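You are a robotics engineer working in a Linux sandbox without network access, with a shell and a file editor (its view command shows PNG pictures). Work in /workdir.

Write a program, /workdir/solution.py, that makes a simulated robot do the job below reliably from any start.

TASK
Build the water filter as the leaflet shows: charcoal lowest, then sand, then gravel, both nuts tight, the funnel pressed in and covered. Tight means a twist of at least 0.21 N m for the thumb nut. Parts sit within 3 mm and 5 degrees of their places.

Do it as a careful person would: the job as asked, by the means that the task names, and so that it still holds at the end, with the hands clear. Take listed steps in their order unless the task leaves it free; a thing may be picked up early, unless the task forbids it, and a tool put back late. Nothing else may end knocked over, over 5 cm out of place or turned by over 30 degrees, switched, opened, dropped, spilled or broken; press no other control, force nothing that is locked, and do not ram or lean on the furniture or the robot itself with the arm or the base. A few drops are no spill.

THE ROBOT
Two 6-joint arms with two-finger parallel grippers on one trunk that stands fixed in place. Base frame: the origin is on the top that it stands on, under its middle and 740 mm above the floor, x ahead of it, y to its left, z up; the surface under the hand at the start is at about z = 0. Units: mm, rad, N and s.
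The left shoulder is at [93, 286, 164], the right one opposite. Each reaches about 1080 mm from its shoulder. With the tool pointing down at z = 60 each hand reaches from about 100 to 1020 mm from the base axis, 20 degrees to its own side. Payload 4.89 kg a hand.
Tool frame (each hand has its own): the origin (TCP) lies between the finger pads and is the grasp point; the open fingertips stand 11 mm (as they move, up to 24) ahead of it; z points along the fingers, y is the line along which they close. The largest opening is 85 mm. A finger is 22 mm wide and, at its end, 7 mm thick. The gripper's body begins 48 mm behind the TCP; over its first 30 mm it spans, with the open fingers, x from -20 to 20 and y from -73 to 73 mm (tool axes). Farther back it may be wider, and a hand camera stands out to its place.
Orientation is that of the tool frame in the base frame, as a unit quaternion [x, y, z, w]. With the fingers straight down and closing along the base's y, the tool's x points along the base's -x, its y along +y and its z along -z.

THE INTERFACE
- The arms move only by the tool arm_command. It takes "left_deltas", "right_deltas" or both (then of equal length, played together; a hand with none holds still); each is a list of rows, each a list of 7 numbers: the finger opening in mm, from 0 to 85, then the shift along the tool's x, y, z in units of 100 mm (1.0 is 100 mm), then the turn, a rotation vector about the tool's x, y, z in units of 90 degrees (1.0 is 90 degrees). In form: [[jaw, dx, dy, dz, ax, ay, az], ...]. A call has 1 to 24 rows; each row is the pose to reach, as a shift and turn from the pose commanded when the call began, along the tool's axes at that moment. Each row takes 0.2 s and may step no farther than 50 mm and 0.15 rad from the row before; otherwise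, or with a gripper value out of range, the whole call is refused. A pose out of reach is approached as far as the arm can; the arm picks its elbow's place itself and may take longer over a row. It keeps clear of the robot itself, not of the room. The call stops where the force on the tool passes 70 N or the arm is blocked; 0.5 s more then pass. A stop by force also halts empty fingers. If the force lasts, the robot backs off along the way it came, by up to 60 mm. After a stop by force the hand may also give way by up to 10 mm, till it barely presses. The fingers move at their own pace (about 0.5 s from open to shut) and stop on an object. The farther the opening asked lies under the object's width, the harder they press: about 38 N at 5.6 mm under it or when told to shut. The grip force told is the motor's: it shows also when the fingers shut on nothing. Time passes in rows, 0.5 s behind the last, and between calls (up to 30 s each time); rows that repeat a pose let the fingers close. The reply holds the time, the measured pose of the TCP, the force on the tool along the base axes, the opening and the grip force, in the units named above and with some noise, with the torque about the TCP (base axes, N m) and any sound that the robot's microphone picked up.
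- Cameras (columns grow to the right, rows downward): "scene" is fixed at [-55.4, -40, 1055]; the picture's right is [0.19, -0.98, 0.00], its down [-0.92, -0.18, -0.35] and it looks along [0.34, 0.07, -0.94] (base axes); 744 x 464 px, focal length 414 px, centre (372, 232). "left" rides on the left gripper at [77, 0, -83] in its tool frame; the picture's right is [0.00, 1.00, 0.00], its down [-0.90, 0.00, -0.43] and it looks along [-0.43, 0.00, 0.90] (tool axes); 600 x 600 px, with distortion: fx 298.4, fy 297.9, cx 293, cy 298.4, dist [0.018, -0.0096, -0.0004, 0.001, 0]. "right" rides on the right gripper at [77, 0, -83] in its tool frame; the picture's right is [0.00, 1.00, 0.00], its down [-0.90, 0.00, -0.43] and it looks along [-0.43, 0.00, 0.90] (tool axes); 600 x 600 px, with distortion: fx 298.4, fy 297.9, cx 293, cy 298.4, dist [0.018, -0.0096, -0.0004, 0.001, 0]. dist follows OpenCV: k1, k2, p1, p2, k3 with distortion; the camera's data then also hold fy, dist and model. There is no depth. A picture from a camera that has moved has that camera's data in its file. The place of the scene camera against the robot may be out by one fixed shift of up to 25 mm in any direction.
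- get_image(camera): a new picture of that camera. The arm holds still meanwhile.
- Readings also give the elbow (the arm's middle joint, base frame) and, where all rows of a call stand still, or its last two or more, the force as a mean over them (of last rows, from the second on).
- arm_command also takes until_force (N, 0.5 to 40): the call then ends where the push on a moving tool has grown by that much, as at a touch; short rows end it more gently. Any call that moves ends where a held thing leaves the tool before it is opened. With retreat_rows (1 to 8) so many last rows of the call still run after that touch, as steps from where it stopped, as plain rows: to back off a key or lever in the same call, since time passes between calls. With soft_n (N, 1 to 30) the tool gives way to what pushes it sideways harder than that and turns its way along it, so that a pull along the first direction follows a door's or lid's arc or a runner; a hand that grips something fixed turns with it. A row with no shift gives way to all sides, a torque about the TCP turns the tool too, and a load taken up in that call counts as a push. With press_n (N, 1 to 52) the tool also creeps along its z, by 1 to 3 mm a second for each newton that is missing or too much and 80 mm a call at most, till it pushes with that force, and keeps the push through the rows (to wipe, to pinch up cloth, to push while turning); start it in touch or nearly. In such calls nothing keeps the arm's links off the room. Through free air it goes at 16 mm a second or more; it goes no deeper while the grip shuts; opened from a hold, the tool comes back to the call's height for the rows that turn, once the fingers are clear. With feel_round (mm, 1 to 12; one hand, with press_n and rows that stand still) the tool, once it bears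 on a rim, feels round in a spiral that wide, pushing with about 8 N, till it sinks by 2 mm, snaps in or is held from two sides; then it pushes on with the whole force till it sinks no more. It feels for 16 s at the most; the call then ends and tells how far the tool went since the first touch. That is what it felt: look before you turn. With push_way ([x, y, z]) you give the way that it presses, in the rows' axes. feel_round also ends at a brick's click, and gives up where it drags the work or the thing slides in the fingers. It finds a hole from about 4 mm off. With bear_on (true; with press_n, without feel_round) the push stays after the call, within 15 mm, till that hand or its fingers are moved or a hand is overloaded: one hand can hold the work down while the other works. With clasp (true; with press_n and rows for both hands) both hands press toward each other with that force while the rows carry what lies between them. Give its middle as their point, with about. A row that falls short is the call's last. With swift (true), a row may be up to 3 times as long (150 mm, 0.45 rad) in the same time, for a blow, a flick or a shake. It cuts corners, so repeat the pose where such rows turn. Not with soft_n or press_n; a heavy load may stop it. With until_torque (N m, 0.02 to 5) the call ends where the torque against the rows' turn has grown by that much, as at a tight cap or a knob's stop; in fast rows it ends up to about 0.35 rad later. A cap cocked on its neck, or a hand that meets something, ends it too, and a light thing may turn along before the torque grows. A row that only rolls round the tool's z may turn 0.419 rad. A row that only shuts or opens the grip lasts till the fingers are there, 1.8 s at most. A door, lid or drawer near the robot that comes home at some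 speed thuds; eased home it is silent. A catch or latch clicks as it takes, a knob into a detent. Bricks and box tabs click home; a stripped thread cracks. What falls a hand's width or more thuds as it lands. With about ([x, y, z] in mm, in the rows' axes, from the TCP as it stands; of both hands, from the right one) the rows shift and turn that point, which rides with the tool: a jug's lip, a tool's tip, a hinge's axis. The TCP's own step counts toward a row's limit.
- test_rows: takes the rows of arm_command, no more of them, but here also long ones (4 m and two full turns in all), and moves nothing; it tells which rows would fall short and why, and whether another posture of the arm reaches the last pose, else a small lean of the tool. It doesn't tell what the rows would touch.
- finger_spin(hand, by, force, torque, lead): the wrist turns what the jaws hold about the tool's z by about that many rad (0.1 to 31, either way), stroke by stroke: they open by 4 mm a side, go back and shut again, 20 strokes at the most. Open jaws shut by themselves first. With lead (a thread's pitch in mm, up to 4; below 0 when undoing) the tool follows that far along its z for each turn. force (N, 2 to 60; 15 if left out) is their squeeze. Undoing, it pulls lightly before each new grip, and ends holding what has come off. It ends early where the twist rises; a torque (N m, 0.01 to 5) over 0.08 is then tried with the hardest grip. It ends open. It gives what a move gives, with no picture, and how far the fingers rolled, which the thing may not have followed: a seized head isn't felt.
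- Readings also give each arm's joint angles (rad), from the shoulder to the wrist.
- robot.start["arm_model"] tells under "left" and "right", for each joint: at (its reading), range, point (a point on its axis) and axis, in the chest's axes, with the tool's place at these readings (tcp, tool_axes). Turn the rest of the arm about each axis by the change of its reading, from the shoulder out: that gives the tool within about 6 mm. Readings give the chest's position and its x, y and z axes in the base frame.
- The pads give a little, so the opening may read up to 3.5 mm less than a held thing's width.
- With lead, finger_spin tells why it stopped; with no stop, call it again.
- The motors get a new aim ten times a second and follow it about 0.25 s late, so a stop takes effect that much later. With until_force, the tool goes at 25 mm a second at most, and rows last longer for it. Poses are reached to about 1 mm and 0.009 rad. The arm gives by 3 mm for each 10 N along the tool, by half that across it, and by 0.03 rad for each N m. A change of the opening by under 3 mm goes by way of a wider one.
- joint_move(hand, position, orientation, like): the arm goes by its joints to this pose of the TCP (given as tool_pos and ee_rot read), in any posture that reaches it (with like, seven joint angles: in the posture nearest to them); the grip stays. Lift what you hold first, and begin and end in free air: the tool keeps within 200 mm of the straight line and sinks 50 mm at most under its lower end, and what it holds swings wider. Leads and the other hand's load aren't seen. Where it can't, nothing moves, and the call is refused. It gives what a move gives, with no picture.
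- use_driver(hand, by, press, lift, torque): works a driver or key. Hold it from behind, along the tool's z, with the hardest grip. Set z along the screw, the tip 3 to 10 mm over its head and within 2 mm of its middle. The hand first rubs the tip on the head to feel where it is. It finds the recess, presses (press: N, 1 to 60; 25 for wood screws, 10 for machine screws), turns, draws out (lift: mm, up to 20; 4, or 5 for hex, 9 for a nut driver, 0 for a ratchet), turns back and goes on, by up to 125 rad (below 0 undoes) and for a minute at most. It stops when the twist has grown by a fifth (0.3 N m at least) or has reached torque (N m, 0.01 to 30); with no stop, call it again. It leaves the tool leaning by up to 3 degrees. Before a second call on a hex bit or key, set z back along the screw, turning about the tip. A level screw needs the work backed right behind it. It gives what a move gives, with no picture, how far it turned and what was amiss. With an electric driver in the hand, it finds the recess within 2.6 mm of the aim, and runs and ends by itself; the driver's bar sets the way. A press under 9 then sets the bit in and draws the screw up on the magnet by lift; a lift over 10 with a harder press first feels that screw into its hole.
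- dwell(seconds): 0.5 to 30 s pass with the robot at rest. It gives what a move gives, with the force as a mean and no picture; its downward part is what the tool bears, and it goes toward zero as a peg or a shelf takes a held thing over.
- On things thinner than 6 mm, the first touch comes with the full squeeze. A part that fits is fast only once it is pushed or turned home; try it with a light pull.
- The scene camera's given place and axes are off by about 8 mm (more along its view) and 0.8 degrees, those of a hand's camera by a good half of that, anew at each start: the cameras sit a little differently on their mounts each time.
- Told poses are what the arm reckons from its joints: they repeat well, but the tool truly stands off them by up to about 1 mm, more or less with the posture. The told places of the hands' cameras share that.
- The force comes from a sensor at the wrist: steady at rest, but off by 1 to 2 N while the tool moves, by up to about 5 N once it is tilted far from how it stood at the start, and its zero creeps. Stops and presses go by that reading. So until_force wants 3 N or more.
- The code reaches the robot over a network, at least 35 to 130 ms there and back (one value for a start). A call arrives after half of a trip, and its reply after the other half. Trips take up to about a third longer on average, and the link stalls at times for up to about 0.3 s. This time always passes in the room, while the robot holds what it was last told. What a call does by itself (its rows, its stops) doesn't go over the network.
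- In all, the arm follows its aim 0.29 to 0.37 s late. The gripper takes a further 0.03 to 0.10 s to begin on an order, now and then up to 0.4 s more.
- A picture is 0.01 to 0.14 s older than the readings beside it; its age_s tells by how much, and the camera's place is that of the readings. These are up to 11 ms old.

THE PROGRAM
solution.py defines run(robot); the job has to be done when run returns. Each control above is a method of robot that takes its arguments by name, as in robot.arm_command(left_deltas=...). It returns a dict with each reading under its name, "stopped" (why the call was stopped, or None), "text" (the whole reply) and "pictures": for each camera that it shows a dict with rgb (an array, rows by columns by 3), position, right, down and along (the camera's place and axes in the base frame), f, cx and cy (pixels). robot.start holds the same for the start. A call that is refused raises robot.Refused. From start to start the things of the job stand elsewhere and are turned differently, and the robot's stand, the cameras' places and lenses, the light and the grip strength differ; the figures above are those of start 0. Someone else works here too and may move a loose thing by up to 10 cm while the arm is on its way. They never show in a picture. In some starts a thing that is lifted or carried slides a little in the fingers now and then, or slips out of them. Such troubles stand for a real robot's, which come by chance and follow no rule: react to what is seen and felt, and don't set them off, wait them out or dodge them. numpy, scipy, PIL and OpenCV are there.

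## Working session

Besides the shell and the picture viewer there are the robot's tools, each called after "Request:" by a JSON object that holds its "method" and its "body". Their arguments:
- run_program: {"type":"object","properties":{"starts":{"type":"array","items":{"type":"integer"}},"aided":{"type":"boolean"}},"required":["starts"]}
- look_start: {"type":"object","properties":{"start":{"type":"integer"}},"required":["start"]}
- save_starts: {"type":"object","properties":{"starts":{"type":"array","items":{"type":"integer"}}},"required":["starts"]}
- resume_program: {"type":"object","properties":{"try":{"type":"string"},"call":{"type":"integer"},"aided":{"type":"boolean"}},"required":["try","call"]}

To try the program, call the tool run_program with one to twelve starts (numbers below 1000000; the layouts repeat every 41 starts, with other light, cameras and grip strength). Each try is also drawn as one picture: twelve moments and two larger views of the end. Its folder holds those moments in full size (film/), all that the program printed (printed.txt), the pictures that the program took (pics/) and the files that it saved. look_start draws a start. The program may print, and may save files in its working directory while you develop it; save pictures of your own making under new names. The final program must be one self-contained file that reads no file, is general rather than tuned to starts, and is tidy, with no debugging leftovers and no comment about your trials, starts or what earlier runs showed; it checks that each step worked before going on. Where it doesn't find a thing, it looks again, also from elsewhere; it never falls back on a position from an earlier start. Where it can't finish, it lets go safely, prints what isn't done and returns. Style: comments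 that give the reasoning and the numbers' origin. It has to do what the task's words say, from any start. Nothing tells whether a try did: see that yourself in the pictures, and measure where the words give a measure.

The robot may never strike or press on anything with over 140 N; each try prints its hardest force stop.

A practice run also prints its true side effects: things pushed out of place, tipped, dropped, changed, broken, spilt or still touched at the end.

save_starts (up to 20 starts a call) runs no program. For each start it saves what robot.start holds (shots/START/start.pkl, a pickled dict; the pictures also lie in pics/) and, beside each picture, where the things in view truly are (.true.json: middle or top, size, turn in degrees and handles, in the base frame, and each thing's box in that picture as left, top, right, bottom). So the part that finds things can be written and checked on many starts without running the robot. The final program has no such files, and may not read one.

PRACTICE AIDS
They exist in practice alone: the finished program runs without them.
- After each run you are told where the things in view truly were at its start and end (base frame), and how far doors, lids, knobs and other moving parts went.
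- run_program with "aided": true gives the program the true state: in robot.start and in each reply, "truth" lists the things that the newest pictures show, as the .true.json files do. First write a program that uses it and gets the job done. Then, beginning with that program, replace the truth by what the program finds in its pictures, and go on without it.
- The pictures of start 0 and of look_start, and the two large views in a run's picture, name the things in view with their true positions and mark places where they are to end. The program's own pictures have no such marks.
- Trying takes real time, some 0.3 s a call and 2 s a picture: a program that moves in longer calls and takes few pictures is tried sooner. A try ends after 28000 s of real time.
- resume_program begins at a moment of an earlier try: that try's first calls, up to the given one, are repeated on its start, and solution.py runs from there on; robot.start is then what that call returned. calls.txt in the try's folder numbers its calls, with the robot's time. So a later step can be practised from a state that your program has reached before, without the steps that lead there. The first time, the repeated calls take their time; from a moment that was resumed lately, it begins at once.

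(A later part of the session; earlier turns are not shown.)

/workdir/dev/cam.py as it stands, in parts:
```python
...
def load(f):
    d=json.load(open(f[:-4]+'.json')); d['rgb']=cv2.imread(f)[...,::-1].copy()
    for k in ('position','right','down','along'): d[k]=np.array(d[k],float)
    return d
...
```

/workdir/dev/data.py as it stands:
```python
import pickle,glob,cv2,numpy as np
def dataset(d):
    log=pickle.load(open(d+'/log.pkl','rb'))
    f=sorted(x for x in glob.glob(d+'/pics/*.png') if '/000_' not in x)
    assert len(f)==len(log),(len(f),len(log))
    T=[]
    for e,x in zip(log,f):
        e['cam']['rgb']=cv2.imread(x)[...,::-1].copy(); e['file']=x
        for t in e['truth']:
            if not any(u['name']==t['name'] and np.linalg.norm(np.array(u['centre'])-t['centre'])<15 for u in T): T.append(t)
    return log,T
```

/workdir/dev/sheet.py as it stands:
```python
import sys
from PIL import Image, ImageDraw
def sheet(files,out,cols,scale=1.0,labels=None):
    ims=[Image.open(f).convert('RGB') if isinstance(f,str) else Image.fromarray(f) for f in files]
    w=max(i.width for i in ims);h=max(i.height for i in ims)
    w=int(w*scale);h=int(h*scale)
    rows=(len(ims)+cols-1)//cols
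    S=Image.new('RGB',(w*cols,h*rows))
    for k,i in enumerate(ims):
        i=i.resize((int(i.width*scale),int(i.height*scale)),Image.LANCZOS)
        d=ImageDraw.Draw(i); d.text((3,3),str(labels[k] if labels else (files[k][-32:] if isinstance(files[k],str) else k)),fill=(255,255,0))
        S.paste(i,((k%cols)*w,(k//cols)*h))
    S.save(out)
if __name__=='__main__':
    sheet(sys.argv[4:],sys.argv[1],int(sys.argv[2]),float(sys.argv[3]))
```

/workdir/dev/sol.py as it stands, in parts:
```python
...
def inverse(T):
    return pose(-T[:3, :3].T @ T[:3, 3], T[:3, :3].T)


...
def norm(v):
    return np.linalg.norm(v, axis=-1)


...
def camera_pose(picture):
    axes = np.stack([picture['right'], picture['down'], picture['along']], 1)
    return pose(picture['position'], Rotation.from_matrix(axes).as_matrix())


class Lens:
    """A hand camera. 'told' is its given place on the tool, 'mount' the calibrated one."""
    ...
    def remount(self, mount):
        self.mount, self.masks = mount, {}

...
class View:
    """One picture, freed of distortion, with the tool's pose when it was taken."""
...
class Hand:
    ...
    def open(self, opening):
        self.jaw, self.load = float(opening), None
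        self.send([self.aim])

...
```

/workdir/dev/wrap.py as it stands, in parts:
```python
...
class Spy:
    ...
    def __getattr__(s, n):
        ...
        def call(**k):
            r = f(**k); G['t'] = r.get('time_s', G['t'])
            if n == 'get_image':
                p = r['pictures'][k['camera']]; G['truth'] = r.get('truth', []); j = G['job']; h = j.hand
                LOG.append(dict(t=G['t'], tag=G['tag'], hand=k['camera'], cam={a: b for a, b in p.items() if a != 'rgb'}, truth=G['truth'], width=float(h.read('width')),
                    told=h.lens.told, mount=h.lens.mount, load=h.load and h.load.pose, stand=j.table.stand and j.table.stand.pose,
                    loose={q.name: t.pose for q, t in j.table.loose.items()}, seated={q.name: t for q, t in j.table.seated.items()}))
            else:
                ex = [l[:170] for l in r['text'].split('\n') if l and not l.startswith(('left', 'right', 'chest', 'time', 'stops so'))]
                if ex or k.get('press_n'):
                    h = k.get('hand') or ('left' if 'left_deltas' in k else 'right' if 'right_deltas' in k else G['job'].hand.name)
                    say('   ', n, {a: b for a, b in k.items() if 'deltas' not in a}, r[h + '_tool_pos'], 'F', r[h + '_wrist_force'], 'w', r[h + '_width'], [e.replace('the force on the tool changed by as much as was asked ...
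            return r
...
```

```bash
cd /workdir; cat runs/013_start22/log.txt | cut -c1-210
```

```text
   2.2     arm_command {} [553.0, 92.6, 400.3] F [-0.4, -0.7, -0.2] w 85.1 ['head pan, tilt: [0.389, 1.127]']
   4.7     arm_command {} [449.4, 450.1, 400.1] F [0.1, -0.8, -0.1] w 85.1 ['head pan, tilt: [0.389, 1.127]']
   6.6     arm_command {} [596.7, -535.2, 400.0] F [0.3, 0.2, 0.3] w 85.1 ['head pan, tilt: [0.389, 1.127]']
   8.0     arm_command {} [449.7, -450.4, 399.5] F [0.7, 0.1, 1.0] w 85.1 ['head pan, tilt: [0.389, 1.127]']
  13.6     arm_command {} [-109.7, -766.5, 468.5] F [0.5, 0.2, 0.0] w 85.1 ['head pan, tilt: [0.389, 1.127]']
  15.1     arm_command {} [-179.5, -720.4, 475.7] F [0.6, 0.2, -0.4] w 85.1 ['head pan, tilt: [0.389, 1.127]']
  15.1 survey: pic 0
  19.6     arm_command {} [307.0, 308.4, 340.1] F [-0.1, 0.7, -0.6] w 85.1 ['head pan, tilt: [0.389, 1.127]']
  21.1     arm_command {} [289.9, 299.9, 330.3] F [0.3, 0.6, -1.0] w 85.1 ['head pan, tilt: [0.389, 1.127]']
  22.3     dwell {'seconds': 0.6} [289.9, 299.9, 330.3] F [0.5, 0.6, -0.8] w 85.1 ['head pan, tilt: [0.389, 1.127]']
  25.7     arm_command {} [290.3, 300.0, 329.8] F [-0.7, 0.0, -0.4] w 85.1 ['head pan, tilt: [0.389, 1.127]']
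  26.8     dwell {'seconds': 0.6} [290.2, 300.1, 329.8] F [-0.8, 0.5, -0.4] w 85.1 ['head pan, tilt: [0.389, 1.127]']
  29.6     arm_command {} [360.0, 159.6, 330.0] F [-0.8, 0.1, 0.6] w 85.1 ['head pan, tilt: [0.389, 1.127]']
  30.8     dwell {'seconds': 0.6} [359.9, 159.7, 329.9] F [-0.5, 0.0, 0.5] w 85.1 ['head pan, tilt: [0.389, 1.127]']
  33.2     arm_command {} [429.6, 230.0, 329.6] F [-0.2, -1.5, 0.8] w 85.1 ['head pan, tilt: [0.389, 1.127]']
  34.3     dwell {'seconds': 0.6} [429.6, 230.0, 329.6] F [-0.4, -1.5, 0.9] w 85.1 ['head pan, tilt: [0.389, 1.127]']
  39.1     arm_command {} [290.4, 230.1, 330.1] F [0.7, 0.1, 1.2] w 85.1 ['head pan, tilt: [0.389, 1.127]']
  40.3     dwell {'seconds': 0.6} [290.5, 230.1, 330.1] F [0.7, 0.3, 1.2] w 85.1 ['head pan, tilt: [0.389, 1.127]']
  42.7     arm_command {} [289.8, 299.7, 330.1] F [0.8, -0.2, 0.3] w 85.1 ['head pan, tilt: [0.389, 1.127]']
  43.8     dwell {'seconds': 0.6} [289.8, 299.6, 330.1] F [0.4, 0.2, 0.3] w 85.1 ['head pan, tilt: [0.389, 1.127]']
  50.4     arm_command {} [-139.1, 739.2, 472.2] F [-0.4, -0.1, 0.1] w 85.1 ['head pan, tilt: [0.389, 1.127]']
  52.5     arm_command {} [-179.0, 720.9, 476.0] F [-0.4, 0.1, -0.1] w 85.1 ['head pan, tilt: [0.389, 1.127]']
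  58.9     arm_command {} [235.6, -691.7, 419.7] F [0.3, -0.6, -0.2] w 85.1 ['head pan, tilt: [0.389, 1.127]']
  64.1     arm_command {} [319.6, -352.7, 345.1] F [0.1, -0.4, 0.0] w 85.1 ['head pan, tilt: [0.389, 1.127]']
  66.0     arm_command {} [289.4, -300.6, 330.4] F [0.2, -0.4, 0.5] w 85.1 ['head pan, tilt: [0.389, 1.127]']
  67.1     dwell {'seconds': 0.6} [289.4, -300.6, 330.4] F [0.3, -0.3, 0.5] w 85.1 ['head pan, tilt: [0.389, 1.127]']
  70.7     arm_command {} [290.0, -299.7, 330.2] F [0.1, -0.3, -0.5] w 85.1 ['head pan, tilt: [0.389, 1.127]']
  71.9     dwell {'seconds': 0.6} [289.9, -299.8, 330.2] F [-0.2, 0.0, -0.4] w 85.1 ['head pan, tilt: [0.389, 1.127]']
  74.7     arm_command {} [360.5, -159.8, 329.6] F [0.3, -1.0, -0.5] w 85.1 ['head pan, tilt: [0.389, 1.127]']
  75.8     dwell {'seconds': 0.6} [360.5, -159.9, 329.7] F [0.5, -0.6, -0.5] w 85.1 ['head pan, tilt: [0.389, 1.127]']
  78.2     arm_command {} [429.6, -230.0, 329.6] F [0.4, -0.1, -0.1] w 85.1 ['head pan, tilt: [0.389, 1.127]']
  79.4     dwell {'seconds': 0.6} [429.6, -230.0, 329.7] F [0.8, 0.2, -0.4] w 85.1 ['head pan, tilt: [0.389, 1.127]']
  84.2     arm_command {} [290.0, -230.1, 330.0] F [0.1, 0.0, 0.1] w 85.1 ['head pan, tilt: [0.389, 1.127]']
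  85.3     dwell {'seconds': 0.6} [290.0, -230.1, 330.1] F [0.4, 0.0, 0.2] w 85.1 ['head pan, tilt: [0.389, 1.127]']
  87.7     arm_command {} [290.2, -299.6, 330.1] F [-0.7, 0.9, -0.6] w 85.1 ['head pan, tilt: [0.389, 1.127]']
  88.9     dwell {'seconds': 0.6} [290.2, -299.5, 330.1] F [-0.6, 1.1, -0.5] w 85.1 ['head pan, tilt: [0.389, 1.127]']
  88.9 calibrate cpu 14 [array([ -2.1,   0.3, -11.1]), array([ 3.7, -8.6,  2.2])]
  88.9      stand 0.76 at [272.2 -38.3 111.8] tilt 0.1 | err [0.2 0.7 0.8] true tilt 0 dyaw -0.3
  88.9 stock cpu 26 stand 0.76 at [272.2 -38.3 111.5] tilt 0.0 | err [0.2 0.7 0.5] true tilt 0 dyaw -0.3
  88.9       sand 0.70 at [ 135.8 -105.    21. ] tilt 0.0 | err [-0.2  1.  -1. ] true tilt 0
  88.9       top plate 0.77 at [237.6 224.2  24.6] tilt 0.5 | err [ 0.6  0.2 -2.4] true tilt 0 dyaw 0.2
  88.9       funnel 0.71 at [ 333.  -172.9   26.6] tilt 0.0 | err [0.  0.1 0.6] true tilt 0
  88.9       first nut 0.68 at [ 502.8 -271.3    7.1] tilt 0.0 | err [-0.2  0.7 -0.9] true tilt 0
  88.9       second nut 0.68 at [ 63.1 -92.3   7.8] tilt 0.0 | err [ 0.1  0.7 -0.2] true tilt 0
  88.9       charcoal 0.74 at [ 151.1 -250.8   20. ] tilt 0.0 | err [-0.9  1.2 -2. ] true tilt 0
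  88.9       gravel 0.63 at [391.1 -30.4  21.7] tilt 0.0 | err [ 0.1 -0.4 -0.3] true tilt 0
  88.9       spout plate 0.73 at [124.9 183.2  16.6] tilt 30.2 | err [ 0.9  0.2 -1.4] true tilt 29 dyaw -0.3
  88.9       first sleeve 0.61 at [292.  315.9  56.8] tilt 0.0 | err [ 1.  -0.1 -2.2] true tilt 0
  88.9       second sleeve 0.54 at [305.2 258.9  58.4] tilt 10.1 | err [ -1.8 -10.1  -0.6] true tilt 0
  88.9       lid 0.75 at [ 376.3 -301.1   10.8] tilt 0.0 | err [-0.7  0.9 -3.2] true tilt 0
  88.9       cup 0.70 at [ 291.7 -269.6   23. ] tilt 0.0 | err [-0.3  0.4 -3. ] true tilt 0
  88.9 pick:cup pic 12
  88.9    grip right spin 0 lean 0 cpu 0.6
 124.8     arm_command {} [300.1, -277.0, 171.8] F [0.0, 0.2, 0.8] w 67.8 ['head pan, tilt: [0.389, 1.127]']
 126.9     arm_command {} [291.8, -270.1, 140.8] F [0.2, 0.1, 0.3] w 67.8 ['head pan, tilt: [0.389, 1.127]']
 128.1     dwell {'seconds': 0.6} [291.8, -270.1, 140.8] F [0.1, 0.1, 0.4] w 67.8 ['head pan, tilt: [0.389, 1.127]']
 128.1      hover cup 0.71 at [ 292.4 -269.6   24.8] tilt 0.0 | err [ 0.4  0.4 -1.2] true tilt 0
 129.2     arm_command {} [292.2, -270.0, 127.1] F [0.4, 0.0, 0.5] w 67.8 ['head pan, tilt: [0.389, 1.127]']
 132.8     arm_command {'until_force': 4} [292.0, -269.6, 57.7] F [0.5, -0.4, 0.6] w 67.8 ['head pan, tilt: [0.389, 1.127]']
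 134.3     arm_command {'until_force': 4} [292.2, -269.7, 52.2] F [0.8, 0.5, 0.5] w 67.8 ['head pan, tilt: [0.389, 1.127]']
 136.0     arm_command {} [292.2, -269.6, 52.5] F [0.3, 0.6, 0.5] w 53.8 ['head pan, tilt: [0.389, 1.127]']
 136.0      shut 53.8 36.6 [ 292.2 -269.6   52.5] F [0.3 0.6 0.5]
 137.7     arm_command {} [291.5, -269.5, 86.8] F [0.5, -0.2, -1.0] w 53.8 ['head pan, tilt: [0.389, 1.127]']
 137.7 insert:cup pic 13
 137.7    route 305 to [272.2 -38.3 304.5] cpu 0.2
 141.5     arm_command {} [271.8, -38.4, 304.4] F [-0.1, 0.0, -0.4] w 53.8 ['head pan, tilt: [0.389, 1.127]']
 142.6     dwell {'seconds': 0.6} [271.7, -38.3, 304.1] F [0.2, -0.1, -0.4] w 53.8 ['head pan, tilt: [0.389, 1.127]']
 142.6      stand 0.77 at [271.7 -37.9 111.5] tilt 0.1 | err [-0.3  1.1  0.5] true tilt 0 dyaw -0.4
 142.6      load cup 0.60 at [272.5 -37.4 276.5] tilt 0.4 | err [ 0.5  0.6 -1.5] true tilt 0 in hand [-1.2  0.4  0.1] lean 0.4
 143.8     arm_command {} [271.8, -38.7, 294.7] F [0.0, 0.4, 0.0] w 53.8 ['head pan, tilt: [0.389, 1.127]']
 149.3     arm_command {'until_force': 4} [271.9, -38.9, 174.9] F [0.4, -0.4, -0.2] w 53.8 ['head pan, tilt: [0.389, 1.127]']
 153.8     arm_command {'until_force': 4} [271.2, -39.0, 79.5] F [0.0, 0.6, -0.1] w 53.8 ['head pan, tilt: [0.389, 1.127]']
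 155.0     dwell {'seconds': 0.6} [271.2, -38.9, 79.7] F [0.1, 0.5, -0.6] w 53.8 ['head pan, tilt: [0.389, 1.127]']
 155.0      stand 0.60 at [272.1 -37.8 110.6] tilt 0.1 | err [ 0.1  1.2 -0.4] true tilt 0 dyaw -0.3
 155.0      load cup 0.63 at [271.4 -37.8  52.3] tilt 0.2 | err [ 0.4  1.2 -1.7] true tilt 0 in hand [-0.8  0.7 -0.1] lean 0.4
 156.3     arm_command {} [272.1, -38.6, 75.3] F [0.6, -0.2, -0.4] w 53.8 ['head pan, tilt: [0.389, 1.127]']
 158.2     arm_command {'until_force': 4} [271.5, -38.7, 66.9] F [0.0, -0.1, 0.2] w 53.8 ['head pan, tilt: [0.389, 1.127]']
 159.5     arm_command {'until_force': 4} [271.8, -38.6, 64.3] F [-0.1, -0.1, 0.7] w 53.8 ['head pan, tilt: [0.389, 1.127]', 'stopped in row 4 (right hand): TOUCH']
 160.7     dwell {'seconds': 0.6} [271.8, -38.6, 64.3] F [-0.3, 0.0, 0.9] w 53.8 ['head pan, tilt: [0.389, 1.127]']
 161.8     arm_command {} [271.8, -38.6, 64.3] F [0.1, 0.1, 0.2] w 62.7 ['head pan, tilt: [0.389, 1.127]']
 163.2     arm_command {} [271.6, -38.9, 109.7] F [0.4, 0.0, -0.5] w 62.7 ['head pan, tilt: [0.389, 1.127]']
 163.2 inspect:cup pic 15
 164.4     dwell {'seconds': 0.6} [271.6, -38.9, 109.6] F [0.5, 0.0, -0.7] w 62.7 ['head pan, tilt: [0.389, 1.127]']
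 164.4      stand 0.70 at [272.1 -37.8 110.5] tilt 0.1 | err [ 0.1  1.2 -0.5] true tilt 0 dyaw -0.5
 164.4      off [0.2 0.3 0.2] 0.2 cup 0.00 at [272.2 -37.7  38. ] tilt 0.0 | err [0.2 0.3 0. ] true tilt 0
 164.4 pick:spout plate pic 16
 164.4    grip left spin 135 lean 0 cpu 0.5
 171.7     arm_command {} [365.0, -701.7, 405.7] F [-0.2, -0.2, -0.4] w 62.7 ['head pan, tilt: [0.389, 1.127]']
 176.7     arm_command {} [-179.6, -719.9, 475.3] F [0.3, 0.0, 0.0] w 62.7 ['head pan, tilt: [0.389, 1.127]']
 181.6     arm_command {} [380.4, 532.5, 321.6] F [-0.4, -0.3, 1.6] w 37.1 ['head pan, tilt: [0.389, 1.127]']
 186.2     arm_command {} [65.1, 164.4, 120.8] F [-0.2, 2.2, -2.6] w 37.1 ['head pan, tilt: [0.389, 1.127]']
 187.4     dwell {'seconds': 0.6} [65.2, 164.2, 121.0] F [0.2, 2.6, -2.9] w 37.1 ['head pan, tilt: [0.389, 1.127]']
 187.4      hover spout plate 0.80 at [124.9 182.1  16.7] tilt 27.1 | err [ 0.9 -0.9 -1.3] true tilt 29 dyaw -0.6
 188.5     arm_command {} [78.8, 167.0, 111.4] F [-0.6, 2.6, -1.9] w 37.1 ['head pan, tilt: [0.389, 1.127]']
 192.1     arm_command {'until_force': 4} [109.5, 177.1, 48.8] F [0.5, 2.4, -2.1] w 37.1 ['head pan, tilt: [0.389, 1.127]']
 193.6     arm_command {'until_force': 4} [111.6, 177.8, 44.2] F [0.2, 1.9, -2.1] w 37.1 ['head pan, tilt: [0.389, 1.127]']
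 194.7     arm_command {} [111.5, 177.7, 44.3] F [0.0, 1.9, -2.3] w 24.0 ['head pan, tilt: [0.389, 1.127]']
 194.7      shut 24.0 36.7 [111.5 177.7  44.3] F [ 0.   1.9 -2.3]
 196.2     arm_command {} [111.4, 178.0, 79.3] F [-0.6, 2.0, -4.1] w 24.0 ['head pan, tilt: [0.389, 1.127]']
 196.2 insert:spout plate pic 17
 196.2    route 293 to [272.1 -37.8 293.2] cpu 0.3
 201.9     arm_command {} [201.8, 23.0, 260.6] F [-0.9, 1.0, -1.6] w 24.0 ['head pan, tilt: [0.389, 1.127]']
 205.4     arm_command {} [272.3, -37.6, 293.5] F [-0.4, 0.4, -1.0] w 23.7 ['head pan, tilt: [0.389, 1.127]']
 206.6     dwell {'seconds': 0.6} [272.3, -37.6, 293.5] F [-0.8, 0.2, -1.2] w 23.7 ['head pan, tilt: [0.389, 1.127]']
 206.6      stand 0.77 at [272.1 -40.2 111.4] tilt 0.1 | err [ 0.1 -1.2  0.4] true tilt 0 dyaw -0.6
 206.6      load spout plate 0.00 at [272.2 -37.6 263.1] tilt 0.2 | err [ 0.2 -0.6  1.1] true tilt 2 dyaw -7.6 in hand [-0. -0. -0.] lean 0.0
 207.6     arm_command {} [272.0, -40.4, 283.0] F [-0.5, 0.2, -0.3] w 23.7 ['head pan, tilt: [0.389, 1.127]']
 209.1     arm_command {'until_force': 4} [271.9, -40.7, 263.9] F [-0.2, 0.1, 0.1] w 23.7 ['head pan, tilt: [0.389, 1.127]']
 210.3     dwell {'seconds': 0.6} [271.9, -40.7, 263.9] F [-0.1, 0.3, -0.4] w 23.7 ['head pan, tilt: [0.389, 1.127]']
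 210.3      stand 0.77 at [272.2 -40.1 111.4] tilt 0.1 | err [ 0.2 -1.1  0.4] true tilt 0 dyaw -0.5
 210.3      load spout plate 0.00 at [271.8 -40.7 233.5] tilt 0.2 | err [ 0.8 -0.7  0.5] true tilt 2 dyaw -7.6 in hand [-0. -0. -0.] lean 0.0
 211.3     arm_command {} [272.6, -40.0, 260.2] F [-0.4, -0.1, -0.5] w 23.7 ['head pan, tilt: [0.389, 1.127]']
 213.0     arm_command {'until_force': 4} [272.3, -40.2, 257.1] F [-0.3, 0.2, 0.9] w 23.7 ['head pan, tilt: [0.389, 1.127]', 'stopped in row 6 (left hand): TOUCH']
 214.2     dwell {'seconds': 0.6} [272.3, -40.1, 257.1] F [-0.6, 0.4, 0.4] w 23.7 ['head pan, tilt: [0.389, 1.127]']
 231.4     arm_command {'press_n': 8, 'feel_round': 4} [273.5, -40.3, 256.8] F [1.8, 3.2, 8.3] w 23.7 ['the left tool went since the first touch: [1.3, -0.3, -0.1]', 'head pan, tilt: [0.389, 1.127]']
 232.4     arm_command {} [272.5, -40.8, 257.1] F [-0.1, 1.3, 0.9] w 23.7 ['head pan, tilt: [0.389, 1.127]']
 233.6     dwell {'seconds': 0.6} [272.4, -40.8, 257.1] F [-0.1, 1.0, 0.5] w 23.7 ['head pan, tilt: [0.389, 1.127]']
 234.9     arm_command {} [273.6, -40.3, 263.2] F [-0.6, 0.8, -0.4] w 23.7 ['head pan, tilt: [0.389, 1.127]']
 236.0     dwell {'seconds': 0.6} [273.5, -40.3, 263.2] F [-0.5, 0.5, -0.9] w 23.7 ['head pan, tilt: [0.389, 1.127]']
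 236.0      stand 0.77 at [272.2 -40.1 111.3] tilt 0.1 | err [ 0.2 -1.1  0.3] true tilt 0 dyaw -0.5
 236.0      load spout plate 0.00 at [273.5 -40.4 232.8] tilt 0.3 | err [-0.5 -0.4  0.8] true tilt 0 dyaw -7.6 in hand [-0. -0. -0.] lean 0.0
 237.1     arm_command {} [271.9, -39.7, 260.3] F [-0.5, 0.4, -0.5] w 23.7 ['head pan, tilt: [0.389, 1.127]']
 238.7     arm_command {'until_force': 4} [272.3, -39.7, 257.3] F [-0.6, 0.2, 0.6] w 23.7 ['head pan, tilt: [0.389, 1.127]', 'stopped in row 5 (left hand): TOUCH']
 239.9     dwell {'seconds': 0.6} [272.3, -39.7, 257.3] F [-0.8, -0.1, 0.5] w 23.7 ['head pan, tilt: [0.389, 1.127]']
 257.1     arm_command {'press_n': 8, 'feel_round': 4} [273.1, -39.4, 256.8] F [0.9, 2.3, 7.1] w 23.7 ['the left tool went since the first touch: [1.0, 0.3, -0.1]', 'head pan, tilt: [0.389, 1.127]']
 258.0     arm_command {} [272.6, -39.7, 256.8] F [1.0, 0.9, 2.4] w 23.7 ['head pan, tilt: [0.389, 1.127]']
 259.2     dwell {'seconds': 0.6} [272.6, -39.7, 256.8] F [0.7, 0.6, 2.3] w 23.7 ['head pan, tilt: [0.389, 1.127]']
 260.4     arm_command {} [272.4, -39.5, 263.0] F [-0.2, 0.2, -0.8] w 23.7 ['head pan, tilt: [0.389, 1.127]']
 261.6     dwell {'seconds': 0.6} [272.4, -39.5, 263.0] F [-0.1, 0.1, -0.9] w 23.7 ['head pan, tilt: [0.389, 1.127]']
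 261.6      stand 0.78 at [272.3 -40.  111.3] tilt 0.1 | err [ 0.3 -1.   0.3] true tilt 0 dyaw -0.5
 261.6      load spout plate 0.00 at [272.3 -39.6 232.6] tilt 0.3 | err [ 0.3 -0.6  0.6] true tilt 0 dyaw -8.9 in hand [-0. -0. -0.] lean 0.0
 262.7     arm_command {} [272.6, -40.2, 260.2] F [0.6, 0.0, -1.0] w 23.7 ['head pan, tilt: [0.389, 1.127]']
 264.3     arm_command {'until_force': 4} [272.9, -40.3, 256.9] F [-0.1, -0.4, 0.2] w 23.7 ['head pan, tilt: [0.389, 1.127]', 'stopped in row 5 (left hand): TOUCH']
 265.5     dwell {'seconds': 0.6} [272.9, -40.3, 256.9] F [0.0, -0.3, -0.1] w 23.7 ['head pan, tilt: [0.389, 1.127]']
 282.8     arm_command {'press_n': 8, 'feel_round': 4} [273.8, -40.1, 256.7] F [-1.0, 3.2, 8.4] w 23.7 ['the left tool went since the first touch: [1.0, 0.1, -0.1]', 'head pan, tilt: [0.389, 1.127]']
 283.6     arm_command {} [273.8, -40.1, 256.7] F [-0.5, 0.7, 1.0] w 23.7 ['head pan, tilt: [0.389, 1.127]']
 284.8     dwell {'seconds': 0.6} [273.8, -40.1, 256.7] F [-0.8, 0.6, 0.9] w 23.7 ['head pan, tilt: [0.389, 1.127]']
 286.1     arm_command {} [273.6, -40.2, 264.1] F [0.3, 0.6, -1.1] w 23.7 ['head pan, tilt: [0.389, 1.127]']
< truncated lines 140-505 >
...02.0, -269.4, 118.0] F [-0.2, 0.2, 0.7] w 43.5 ['head pan, tilt: [0.389, 1.127]']
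 836.8     dwell {'seconds': 0.6} [501.8, -269.5, 118.3] F [-0.6, 0.4, 0.6] w 43.5 ['head pan, tilt: [0.389, 1.127]']
 836.8      hover first nut 0.65 at [ 503.3 -271.2    7.9] tilt 0.0 | err [ 0.3  0.8 -0.1] true tilt 0
 837.9     arm_command {} [503.6, -270.7, 103.6] F [-0.7, 0.3, 1.3] w 43.5 ['head pan, tilt: [0.389, 1.127]']
 841.4     arm_command {'until_force': 4} [502.8, -270.9, 33.6] F [-0.3, 0.7, 1.1] w 43.5 ['head pan, tilt: [0.389, 1.127]']
 842.8     arm_command {'until_force': 4} [503.5, -270.5, 28.1] F [-0.2, 0.1, 1.2] w 43.5 ['head pan, tilt: [0.389, 1.127]']
 844.5     arm_command {} [503.6, -270.5, 28.3] F [-0.1, 0.2, 1.4] w 30.1 ['head pan, tilt: [0.389, 1.127]']
 844.5      shut 30.1 36.3 [ 503.6 -270.5   28.3] F [-0.1  0.2  1.4]
 846.0     arm_command {} [503.4, -270.8, 63.6] F [-0.2, 0.4, -0.1] w 30.1 ['head pan, tilt: [0.389, 1.127]']
 846.0 insert:first nut pic 76
 846.0    route 334 to [280.1  15.6 279.5] cpu 0.1
 851.1     arm_command {} [279.6, 15.3, 280.2] F [-0.5, 0.6, 0.3] w 30.1 ['head pan, tilt: [0.389, 1.127]']
 852.2     dwell {'seconds': 0.6} [279.6, 15.2, 280.3] F [-0.7, 0.7, -0.1] w 30.1 ['head pan, tilt: [0.389, 1.127]']
 852.2      stand 0.72 at [271.9 -37.6 110.8] tilt 0.1 | err [-0.1  1.4 -0.2] true tilt 0 dyaw -0.3
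 852.2      load first nut 0.66 at [279.2  15.5 258.4] tilt 0.5 | err [ 0.2  1.5 -1.6] true tilt 1 in hand [-0.   0.4  0.9] lean 0.6
 853.5     arm_command {} [280.6, 16.6, 269.2] F [-0.6, 0.1, 0.6] w 30.1 ['head pan, tilt: [0.389, 1.127]']
 854.8     arm_command {'until_force': 4} [281.2, 17.9, 259.8] F [-0.9, -0.1, 1.0] w 30.1 ['head pan, tilt: [0.389, 1.127]']
 855.9     dwell {'seconds': 0.6} [281.1, 17.8, 259.7] F [-0.6, -0.1, 0.6] w 30.1 ['head pan, tilt: [0.389, 1.127]']
 855.9      stand 0.72 at [271.9 -37.7 110.7] tilt 0.1 | err [-0.1  1.3 -0.3] true tilt 0 dyaw -0.2
 855.9      load first nut 0.65 at [280.8  18.6 237.4] tilt 0.2 | err [ 0.8  1.6 -1.6] true tilt 1 in hand [-0.4  0.6  1.3] lean 0.6
 857.2     arm_command {} [280.1, 16.1, 255.8] F [-0.6, 0.2, 0.3] w 30.1 ['head pan, tilt: [0.389, 1.127]']
 859.0     arm_command {'until_force': 4} [280.3, 16.6, 247.9] F [0.3, 1.9, 0.7] w 30.1 ['head pan, tilt: [0.389, 1.127]']
 861.1     arm_command {'until_force': 4} [280.5, 17.4, 240.2] F [0.8, 1.7, 0.7] w 30.1 ['head pan, tilt: [0.389, 1.127]', 'stopped in row 7 (right hand): TOUCH']
 862.3     dwell {'seconds': 0.6} [280.5, 17.3, 240.2] F [2.3, 5.6, 0.3] w 30.1 ['head pan, tilt: [0.389, 1.127]']
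 862.3 tighten:first nut pic 78
 928.4     finger_spin {'hand': 'right', 'by': 31, 'force': 15, 'torque': 0.3, 'lead': 1.25} [279.4, 17.1, 235.9] F [-0.2, -0.1, 0.0] w 44.5 ['head pan, tilt: [0.389, 1.127]', 'fingers rolled: 18.5', 'strokes: 
 989.9     finger_spin {'hand': 'right', 'by': 31, 'force': 15, 'torque': 0.3, 'lead': 1.25} [279.2, 16.9, 232.7] F [-0.3, 0.7, 1.3] w 44.5 ['head pan, tilt: [0.389, 1.127]', 'fingers rolled: 15.708', 'strokes:
1024.0     finger_spin {'hand': 'right', 'by': 31, 'force': 15, 'torque': 0.3, 'lead': 1.25} [279.3, 17.2, 232.2] F [-0.9, 0.2, 1.1] w 44.5 ['head pan, tilt: [0.389, 1.127]', 'fingers rolled: 3.997', 'strokes: 
1025.0     arm_command {} [279.3, 17.2, 232.2] F [-0.7, 0.1, 1.0] w 38.4 ['head pan, tilt: [0.389, 1.127]']
1026.5     arm_command {} [279.4, 16.8, 277.4] F [-0.5, 0.4, 0.6] w 38.4 ['head pan, tilt: [0.389, 1.127]']
1026.5 inspect:first nut pic 78
1027.7     dwell {'seconds': 0.6} [279.4, 16.8, 277.2] F [-0.5, 0.5, 1.0] w 38.4 ['head pan, tilt: [0.389, 1.127]']
1027.7      stand 0.69 at [271.5 -37.1 110.6] tilt 0.1 | err [-0.5  0.9 -0.4] true tilt 0 dyaw -0.1
1027.7      off [ 0.2  1.  -1.3] 0.5 first nut 0.00 at [279.3  18.4 212. ] tilt 0.0 | err [-0.7  1.4  0. ] true tilt 0
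1027.7 pick:second nut pic 79
1027.7    grip right spin 75 lean 0 cpu 0.5
1031.6     arm_command {} [63.7, -92.6, 118.7] F [-0.4, 0.1, 1.3] w 44.5 ['head pan, tilt: [0.389, 1.127]']
1032.8     dwell {'seconds': 0.6} [63.7, -92.6, 118.9] F [-0.9, 0.0, 1.2] w 44.5 ['head pan, tilt: [0.389, 1.127]']
1032.8      hover second nut 0.66 at [ 63.3 -91.2   4.1] tilt 0.0 | err [ 0.3  1.8 -3.9] true tilt 0
1033.9     arm_command {} [63.5, -91.5, 100.3] F [-0.8, 0.7, 1.5] w 44.5 ['head pan, tilt: [0.389, 1.127]']
1037.6     arm_command {'until_force': 4} [63.6, -91.0, 30.6] F [-1.0, 0.3, 1.4] w 44.5 ['head pan, tilt: [0.389, 1.127]']
1039.0     arm_command {'until_force': 4} [63.7, -91.2, 24.8] F [-0.3, 0.5, 1.4] w 44.5 ['head pan, tilt: [0.389, 1.127]']
1040.1     arm_command {} [63.6, -91.2, 24.8] F [-0.3, 0.4, 1.0] w 29.4 ['head pan, tilt: [0.389, 1.127]']
1040.1      shut 29.4 36.7 [ 63.6 -91.2  24.8] F [-0.3  0.4  1. ]
1041.6     arm_command {} [63.6, -91.5, 60.1] F [0.0, 0.3, -0.4] w 29.4 ['head pan, tilt: [0.389, 1.127]']
1041.6 insert:second nut pic 80
1041.6    route 280 to [263.6 -92.5 279.5] cpu 0.2
1045.0     arm_command {} [263.8, -91.9, 279.4] F [-0.8, 0.0, 0.2] w 29.4 ['head pan, tilt: [0.389, 1.127]']
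1046.2     dwell {'seconds': 0.6} [263.8, -91.9, 279.4] F [-0.7, 0.3, 0.3] w 29.4 ['head pan, tilt: [0.389, 1.127]']
1046.2      stand 0.76 at [271.6 -37.2 111.3] tilt 0.1 | err [-0.4  0.8  0.3] true tilt 0 dyaw -0.2
1046.2      load second nut 0.58 at [263.6 -91.4 259.3] tilt 0.6 | err [ 1.6  1.6 -2.7] true tilt 1 in hand [-0.1  0.6 -0.9] lean 0.5
1047.5     arm_command {} [264.5, -92.9, 268.4] F [-0.8, 0.2, 1.1] w 29.4 ['head pan, tilt: [0.389, 1.127]']
1048.6     arm_command {'until_force': 4} [264.2, -92.9, 258.7] F [-0.4, 0.6, 1.0] w 29.4 ['head pan, tilt: [0.389, 1.127]']
1049.7     dwell {'seconds': 0.6} [264.1, -93.0, 258.7] F [-0.7, 0.4, 0.9] w 29.4 ['head pan, tilt: [0.389, 1.127]']
1049.7      stand 0.74 at [271.7 -37.3 111.2] tilt 0.1 | err [-0.3  0.7  0.2] true tilt 0 dyaw -0.2
1049.7      load second nut 0.60 at [263.2 -92.7 239.1] tilt 0.5 | err [ 1.2  1.3 -1.9] true tilt 0 in hand [ 0.4  0.6 -1.5] lean 0.7
1051.0     arm_command {} [264.1, -93.0, 254.2] F [-0.8, 0.4, 0.8] w 29.4 ['head pan, tilt: [0.389, 1.127]']
1052.9     arm_command {'until_force': 4} [264.9, -92.5, 246.7] F [1.2, 0.2, 1.6] w 29.4 ['head pan, tilt: [0.389, 1.127]']
1053.7     arm_command {'until_force': 4} [264.8, -92.5, 246.7] F [1.6, 0.0, 2.2] w 29.4 ['head pan, tilt: [0.389, 1.127]']
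1055.5     arm_command {'until_force': 4} [265.1, -92.6, 241.7] F [0.6, 0.6, 0.0] w 29.4 ['head pan, tilt: [0.389, 1.127]', 'stopped in row 6 (right hand): TOUCH']
1056.7     dwell {'seconds': 0.6} [265.0, -92.7, 241.9] F [2.6, 2.0, 0.2] w 29.4 ['head pan, tilt: [0.389, 1.127]']
1056.7 tighten:second nut pic 82
1120.3     finger_spin {'hand': 'right', 'by': 31, 'force': 15, 'torque': 0.3, 'lead': 1.25} [263.6, -94.1, 237.6] F [-0.5, 0.4, 0.6] w 44.5 ['head pan, tilt: [0.389, 1.127]', 'fingers rolled: 18.326', 'strokes
1180.9     finger_spin {'hand': 'right', 'by': 31, 'force': 15, 'torque': 0.3, 'lead': 1.25} [262.7, -94.5, 234.1] F [-0.6, 0.5, 1.2] w 44.5 ['head pan, tilt: [0.389, 1.127]', 'fingers rolled: 15.708', 'strokes
1224.6     finger_spin {'hand': 'right', 'by': 31, 'force': 15, 'torque': 0.3, 'lead': 1.25} [262.7, -94.5, 232.8] F [-1.0, 0.8, 0.5] w 44.5 ['head pan, tilt: [0.389, 1.127]', 'fingers rolled: 6.318', 'strokes:
1225.9     arm_command {} [262.7, -94.5, 232.8] F [-0.7, 0.5, 0.5] w 38.4 ['head pan, tilt: [0.389, 1.127]']
1227.3     arm_command {} [262.6, -94.7, 278.3] F [-1.3, 0.1, 0.5] w 38.4 ['head pan, tilt: [0.389, 1.127]']
1227.3 inspect:second nut pic 82
1228.5     dwell {'seconds': 0.6} [262.6, -94.7, 278.2] F [-1.0, 0.2, 0.4] w 38.4 ['head pan, tilt: [0.389, 1.127]']
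1228.5      stand 0.74 at [271.3 -37.8 111.3] tilt 0.1 | err [0.3 1.2 0.3] true tilt 0 dyaw -0.5
1228.5      off [ 0.6  0.9 -1.6] 0.6 second nut 0.00 at [263.  -93.2 212. ] tilt 0.0 | err [0.  1.8 0. ] true tilt 0
1228.5 pick:funnel pic 83
1228.5    grip right spin 15 lean 0 cpu 0.8
1232.7     arm_command {} [332.9, -173.3, 143.6] F [0.0, -0.1, 1.8] w 72.3 ['head pan, tilt: [0.389, 1.127]']
1233.9     dwell {'seconds': 0.6} [332.9, -173.2, 143.7] F [-0.3, 0.3, 1.1] w 72.3 ['head pan, tilt: [0.389, 1.127]']
1233.9      hover funnel 0.78 at [ 333.3 -172.7   25.4] tilt 0.0 | err [ 0.3  0.3 -0.6] true tilt 0
1235.0     arm_command {} [333.4, -172.8, 126.5] F [-0.8, 1.0, 1.6] w 72.3 ['head pan, tilt: [0.389, 1.127]']
1238.4     arm_command {'until_force': 4} [334.1, -172.8, 56.3] F [-1.3, 0.6, 1.3] w 72.3 ['head pan, tilt: [0.389, 1.127]']
1239.9     arm_command {'until_force': 4} [333.9, -172.6, 52.0] F [-1.0, 0.6, 1.2] w 72.3 ['head pan, tilt: [0.389, 1.127]']
1241.6     arm_command {} [334.1, -172.6, 52.2] F [-1.3, 0.5, 4.5] w 57.9 ['head pan, tilt: [0.389, 1.127]']
1241.6      shut 57.9 36.8 [ 334.1 -172.6   52.2] F [-1.3  0.5  4.5]
1243.2     arm_command {} [333.7, -172.6, 86.4] F [-0.8, 0.2, 0.4] w 57.9 ['head pan, tilt: [0.389, 1.127]']
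1243.2 insert:funnel pic 84
1243.2    route 304 to [271.3 -37.8 303.7] cpu 0.1
1246.3     arm_command {} [271.2, -37.1, 302.9] F [-0.4, -0.1, 0.7] w 57.9 ['head pan, tilt: [0.389, 1.127]']
1247.5     dwell {'seconds': 0.6} [271.3, -37.1, 302.9] F [-0.5, 0.0, 0.7] w 57.9 ['head pan, tilt: [0.389, 1.127]']
1247.5      stand 0.74 at [270.9 -38.1 111.3] tilt 0.1 | err [-0.1  0.9  0.3] true tilt 0 dyaw -0.5
1247.5      load funnel 0.68 at [270.6 -36.9 276.2] tilt 0.1 | err [-0.4  1.1 -0.8] true tilt 0 in hand [0.4 0.6 0.1] lean 0.0
1248.8     arm_command {} [271.7, -38.3, 293.7] F [-0.9, 0.9, 1.1] w 57.9 ['head pan, tilt: [0.389, 1.127]']
1250.2     arm_command {'until_force': 4} [271.8, -38.2, 275.6] F [-0.8, 1.2, 1.3] w 57.9 ['head pan, tilt: [0.389, 1.127]']
1251.4     dwell {'seconds': 0.6} [271.8, -38.1, 275.3] F [-1.1, 0.9, 1.2] w 57.9 ['head pan, tilt: [0.389, 1.127]']
1251.4      stand 0.72 at [271.1 -38.1 111.2] tilt 0.1 | err [0.1 0.9 0.2] true tilt 0 dyaw -0.5
1251.4      load funnel 0.77 at [271.  -38.  248.7] tilt 0.2 | err [-0.   1.  -0.3] true tilt 0 in hand [ 0.6  0.6 -0.1] lean 0.1
1252.7     arm_command {} [271.9, -38.0, 271.0] F [-0.2, 0.0, 1.2] w 57.9 ['head pan, tilt: [0.389, 1.127]']
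1254.6     arm_command {'until_force': 4} [272.0, -38.1, 263.6] F [-1.8, -0.3, 1.0] w 57.9 ['head pan, tilt: [0.389, 1.127]']
1256.5     arm_command {'until_force': 4} [271.4, -38.3, 257.8] F [-4.0, -0.8, 0.4] w 57.9 ['head pan, tilt: [0.389, 1.127]', 'heard: snap', 'stopped in row 7 (right hand): TOUCH']
1257.6     dwell {'seconds': 0.6} [271.4, -38.3, 257.8] F [-3.6, -0.9, 0.3] w 57.9 ['head pan, tilt: [0.389, 1.127]']
1259.9     arm_command {'press_n': 25} [271.5, -38.3, 257.8] F [-7.3, -4.8, 24.9] w 57.9 ['head pan, tilt: [0.389, 1.127]']
1260.8     arm_command {} [271.5, -38.3, 257.8] F [-4.1, -1.7, 2.4] w 57.9 ['head pan, tilt: [0.389, 1.127]']
1261.9     dwell {'seconds': 0.6} [271.5, -38.3, 257.8] F [-4.0, -1.2, 2.7] w 57.9 ['head pan, tilt: [0.389, 1.127]']
1263.4     arm_command {} [271.4, -38.3, 257.7] F [-0.4, 0.3, 1.9] w 65.6 ['head pan, tilt: [0.389, 1.127]']
1264.9     arm_command {} [272.3, -38.7, 302.0] F [-1.1, 1.2, 0.9] w 65.6 ['head pan, tilt: [0.389, 1.127]']
1264.9 inspect:funnel pic 86
1266.0     dwell {'seconds': 0.6} [272.3, -38.6, 302.0] F [-0.9, 0.9, 0.6] w 65.6 ['head pan, tilt: [0.389, 1.127]']
1266.0      stand 0.73 at [270.9 -38.1 111.2] tilt 0.1 | err [-0.1  0.9  0.2] true tilt 0 dyaw -0.5
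1266.0      off [ 0.1  0.2 -0.3] 0.3 funnel 0.00 at [270.9 -38.1 231.8] tilt 0.0 | err [-0.1  0.9 -0.2] true tilt 0
1266.0 pick:lid pic 87
1266.0    grip right spin 0 lean 0 cpu 0.5
1270.9     arm_command {} [376.0, -300.2, 126.5] F [-0.2, 0.3, 2.0] w 29.4 ['head pan, tilt: [0.389, 1.127]']
1272.0     dwell {'seconds': 0.6} [376.2, -300.1, 126.7] F [-0.5, 0.3, 1.6] w 29.4 ['head pan, tilt: [0.389, 1.127]']
1272.0      hover lid 0.74 at [ 376.9 -300.8   10.6] tilt 0.0 | err [-0.1  1.2 -3.4] true tilt 0
1273.1     arm_command {} [376.8, -301.2, 110.2] F [-1.2, 0.6, 1.2] w 29.4 ['head pan, tilt: [0.389, 1.127]']
1276.6     arm_command {'until_force': 4} [377.1, -301.3, 40.4] F [-0.9, 0.2, 1.5] w 29.4 ['head pan, tilt: [0.389, 1.127]']
1278.1     arm_command {'until_force': 4} [377.3, -301.4, 35.1] F [-1.0, 0.9, 1.4] w 29.4 ['head pan, tilt: [0.389, 1.127]']
1279.2     arm_command {} [377.3, -301.4, 35.2] F [-1.0, 0.6, 1.5] w 16.0 ['head pan, tilt: [0.389, 1.127]']
1279.2      shut 16.0 36.7 [ 377.3 -301.4   35.2] F [-1.   0.6  1.5]
1280.6     arm_command {} [376.6, -301.4, 70.2] F [-0.3, 0.2, 0.2] w 16.0 ['head pan, tilt: [0.389, 1.127]']
1280.6 insert:lid pic 88
1280.6    route 324 to [270.9 -38.1 324.1] cpu 0.3
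1284.7     arm_command {} [270.4, -38.5, 323.9] F [-0.5, -0.1, 0.7] w 16.0 ['head pan, tilt: [0.389, 1.127]']
1285.8     dwell {'seconds': 0.6} [270.5, -38.6, 323.9] F [-0.8, 0.0, 0.7] w 16.0 ['head pan, tilt: [0.389, 1.127]']
1285.8      stand 0.77 at [271.  -38.  111.2] tilt 0.0 | err [0.  1.  0.2] true tilt 0 dyaw -0.4
1285.8      load lid 0.55 at [270.7 -38.1 299.1] tilt 0.7 | err [ 0.7  0.9 -2.9] true tilt 0 in hand [-0.4  0.3 -0. ] lean 0.8
1287.2     arm_command {} [271.7, -38.3, 313.9] F [-0.8, 0.3, 1.4] w 16.0 ['head pan, tilt: [0.389, 1.127]']
1288.2     arm_command {'until_force': 4} [271.7, -38.3, 303.4] F [-1.1, 0.6, 1.2] w 16.0 ['head pan, tilt: [0.389, 1.127]']
1289.4     dwell {'seconds': 0.6} [271.7, -38.2, 303.5] F [-1.0, 0.7, 1.1] w 16.0 ['head pan, tilt: [0.389, 1.127]']
1289.4      stand 0.73 at [270.9 -38.3 111.1] tilt 0.1 | err [-0.1  0.7  0.1] true tilt 0 dyaw -0.4
1289.4      load lid 0.52 at [272.  -38.  278.7] tilt 0.6 | err [ 1.   1.  -3.3] true tilt 1 in hand [-0.3  0.2 -0. ] lean 1.3
1290.8     arm_command {} [270.2, -37.7, 299.9] F [-0.8, 0.2, 1.3] w 16.0 ['head pan, tilt: [0.389, 1.127]']
1292.6     arm_command {'until_force': 4} [270.2, -37.4, 292.0] F [-1.0, -0.3, 1.3] w 16.0 ['head pan, tilt: [0.389, 1.127]']
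1294.7     arm_command {'until_force': 4} [270.2, -37.6, 286.2] F [-0.6, 0.2, 2.2] w 16.0 ['head pan, tilt: [0.389, 1.127]', 'stopped in row 6 (right hand): TOUCH']
1295.8     dwell {'seconds': 0.6} [270.2, -37.6, 286.2] F [-0.6, 0.1, 1.9] w 16.0 ['head pan, tilt: [0.389, 1.127]']
1297.3     arm_command {} [270.4, -38.4, 286.3] F [-1.2, 0.3, 1.6] w 23.7 ['head pan, tilt: [0.389, 1.127]']
1299.0     arm_command {} [270.0, -38.3, 331.1] F [-0.1, 0.4, 1.0] w 23.7 ['head pan, tilt: [0.389, 1.127]']
1299.0 inspect:lid pic 90
1300.2     dwell {'seconds': 0.6} [270.0, -38.3, 330.9] F [-0.4, 0.1, 1.0] w 23.7 ['head pan, tilt: [0.389, 1.127]']
1300.2      stand 0.74 at [271.  -38.2 111.2] tilt 0.1 | err [0.  0.8 0.2] true tilt 0 dyaw -0.5
1300.2      off [ 0.2  0.9 -2. ] 0.2 lid 0.00 at [271.  -38.2 263.3] tilt 0.0 | err [ 1.  -0.2 -0.7] true tilt 0
1307.0     arm_command {} [229.4, -790.2, 430.2] F [-0.8, 0.0, 0.8] w 23.7 ['head pan, tilt: [0.389, 1.127]']
1310.2     arm_command {} [-177.7, -719.8, 477.7] F [-0.7, 0.2, 1.2] w 23.7 ['head pan, tilt: [0.389, 1.127]']
1310.2 end
```

```bash
cd /workdir; sed -i "s/'time', 'stops so'/'time', 'stops so', 'head pan'/" dev/wrap.py
cat >> dev/tools.py <<'E'
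def load_run(d):
    """Views of a dev run, with the mounts as last calibrated; view.e is the log entry."""
    if not os.path.isdir(d): d=glob.glob(f'/workdir/runs/{d}')[0]
    log=pickle.load(open(d+'/log.pkl','rb')); f=sorted(x for x in glob.glob(d+'/pics/*.png') if '/000_' not in x)
    assert len(f)>=len(log),(len(f),len(log))
    L={}
    class Lazy(dict):
        def __missing__(s,i):
            e=log[i]; cam=dict(e['cam'],rgb=cv2.imread(f[i])[...,::-1].copy()); h=e['hand']
            if h not in L:
                L[h]=Lens(cam,camera_pose(cam)@inverse(e['told'])); L[h].remount([x for x in log if x['hand']==h][-1]['mount'])
            v=View(L[h],cam,e['width']); v.e=e; v.i=i; s[i]=v; return v
    V=Lazy()
    for i in range(12): V[i]
    return log,V
TN = {'cup':'steel cup','spout plate':'spout plate','charcoal':'charcoal cartridge','sand':'sand cartridge','gravel':'gravel cartridge','first sleeve':'spacer sleeve','second sleeve':'spacer sleeve','top plate':'top plate','first nut':'thumb nut','second nut':'thumb nut','funnel':'funnel','lid':'funnel lid','stand':'filter stand'}
def nearest(truth,name,p):
    T=[t for t in truth if t['name']==TN.get(name,name)]
    return min(T,key=lambda t:norm(np.subtract(t['centre'],p))) if T else None
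E
cat > dev/lg.sh <<'E'
#!/bin/bash
# lg.sh run from to : filtered log between two times
grep -v -E "^ *[0-9.]+ +(arm_command|dwell) .*\['head pan[^']*'\]$" /workdir/runs/$1/log.txt | sed -E "s/'head pan[^']*',? ?//; s/ true tilt/ tt/; s/arm_command //; s/ +/ /g" | awk -v a=$2 -v b=$3 '$1>=a && $1<=b' | cut -c1-${4:-190}
E
chmod +x dev/lg.sh; dev/lg.sh 013_start22 284 295; echo; dev/lg.sh 013_start22 370 520 | grep -v -E "^ ?[0-9.]+ (sand|top|funnel|first|second|charc|gravel|lid) "
```

```text
 286.1 PRINT spout plate: it will not go into its seat
 286.1 recover:spout plate pic 21
 286.1 set_down:spout plate pic 21
 286.1 route 365 to [470. 330. 92.2] cpu 0.2
 291.9 {} [470.0, 293.2, 362.1] F [0.1, -0.3, -0.2] w 18.9 ['heard: thud']
 293.0 {} [470.2, 313.9, 360.5] F [-0.6, 0.1, 0.8] w 0.0 ['stopped in row 3 (left hand): the held thing left the tool']
 293.0 PRINT spout plate: it left the fingers
 293.0 recover:spout plate pic 21
 294.1 survey: pic 21

 372.2 stand 0.71 at [272.3 -38. 111.8] tilt 0.1 | err [0.3 1. 0.8] tt 0 dyaw -0.3
 372.2 stock cpu 15 stand 0.71 at [272.3 -38. 111.5] tilt 0.0 | err [0.3 1. 0.5] tt 0 dyaw -0.3
 372.2 charcoal 0.73 at [ 151. -250.6 19.6] tilt 0.0 | err [-1. 1.4 -2.4] tt 0
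 372.2 spout plate 0.84 at [469.5 318.8 10.3] tilt 1.1 | err [ 1.5 -1.2 -1.7] tt 0 dyaw -0.6
 372.2 pick:spout plate pic 33
 372.2 grip left spin -45 lean 0 cpu 0.7
 405.9 hover spout plate 0.79 at [469.1 318.7 10.8] tilt 1.3 | err [ 1.1 -1.3 -1.2] tt 0 dyaw -0.5
 413.2 shut 24.0 37.0 [469.1 319.3 41.3] F [0. 0.6 2.9]
 414.6 PRINT spout plate: it left the fingers
 414.6 recover:spout plate pic 34
 415.7 survey: pic 34
 487.6 stand 0.70 at [272.2 -38.1 112. ] tilt 0.1 | err [0.2 0.9 1. ] tt 0 dyaw -0.3
 487.6 stock cpu 16 stand 0.70 at [272.2 -38.1 111.5] tilt 0.0 | err [0.2 0.9 0.5] tt 0 dyaw -0.3
 487.6 charcoal 0.73 at [ 151.2 -250.6 19.9] tilt 0.0 | err [-0.8 1.4 -2.1] tt 0
 487.6 spout plate 0.85 at [468.4 317. 10.4] tilt 1.1 | err [ 1.4 -1. -1.6] tt 0 dyaw -0.1
 487.6 pick:spout plate pic 46
 487.6 grip left spin -45 lean 0 cpu 0.8
```

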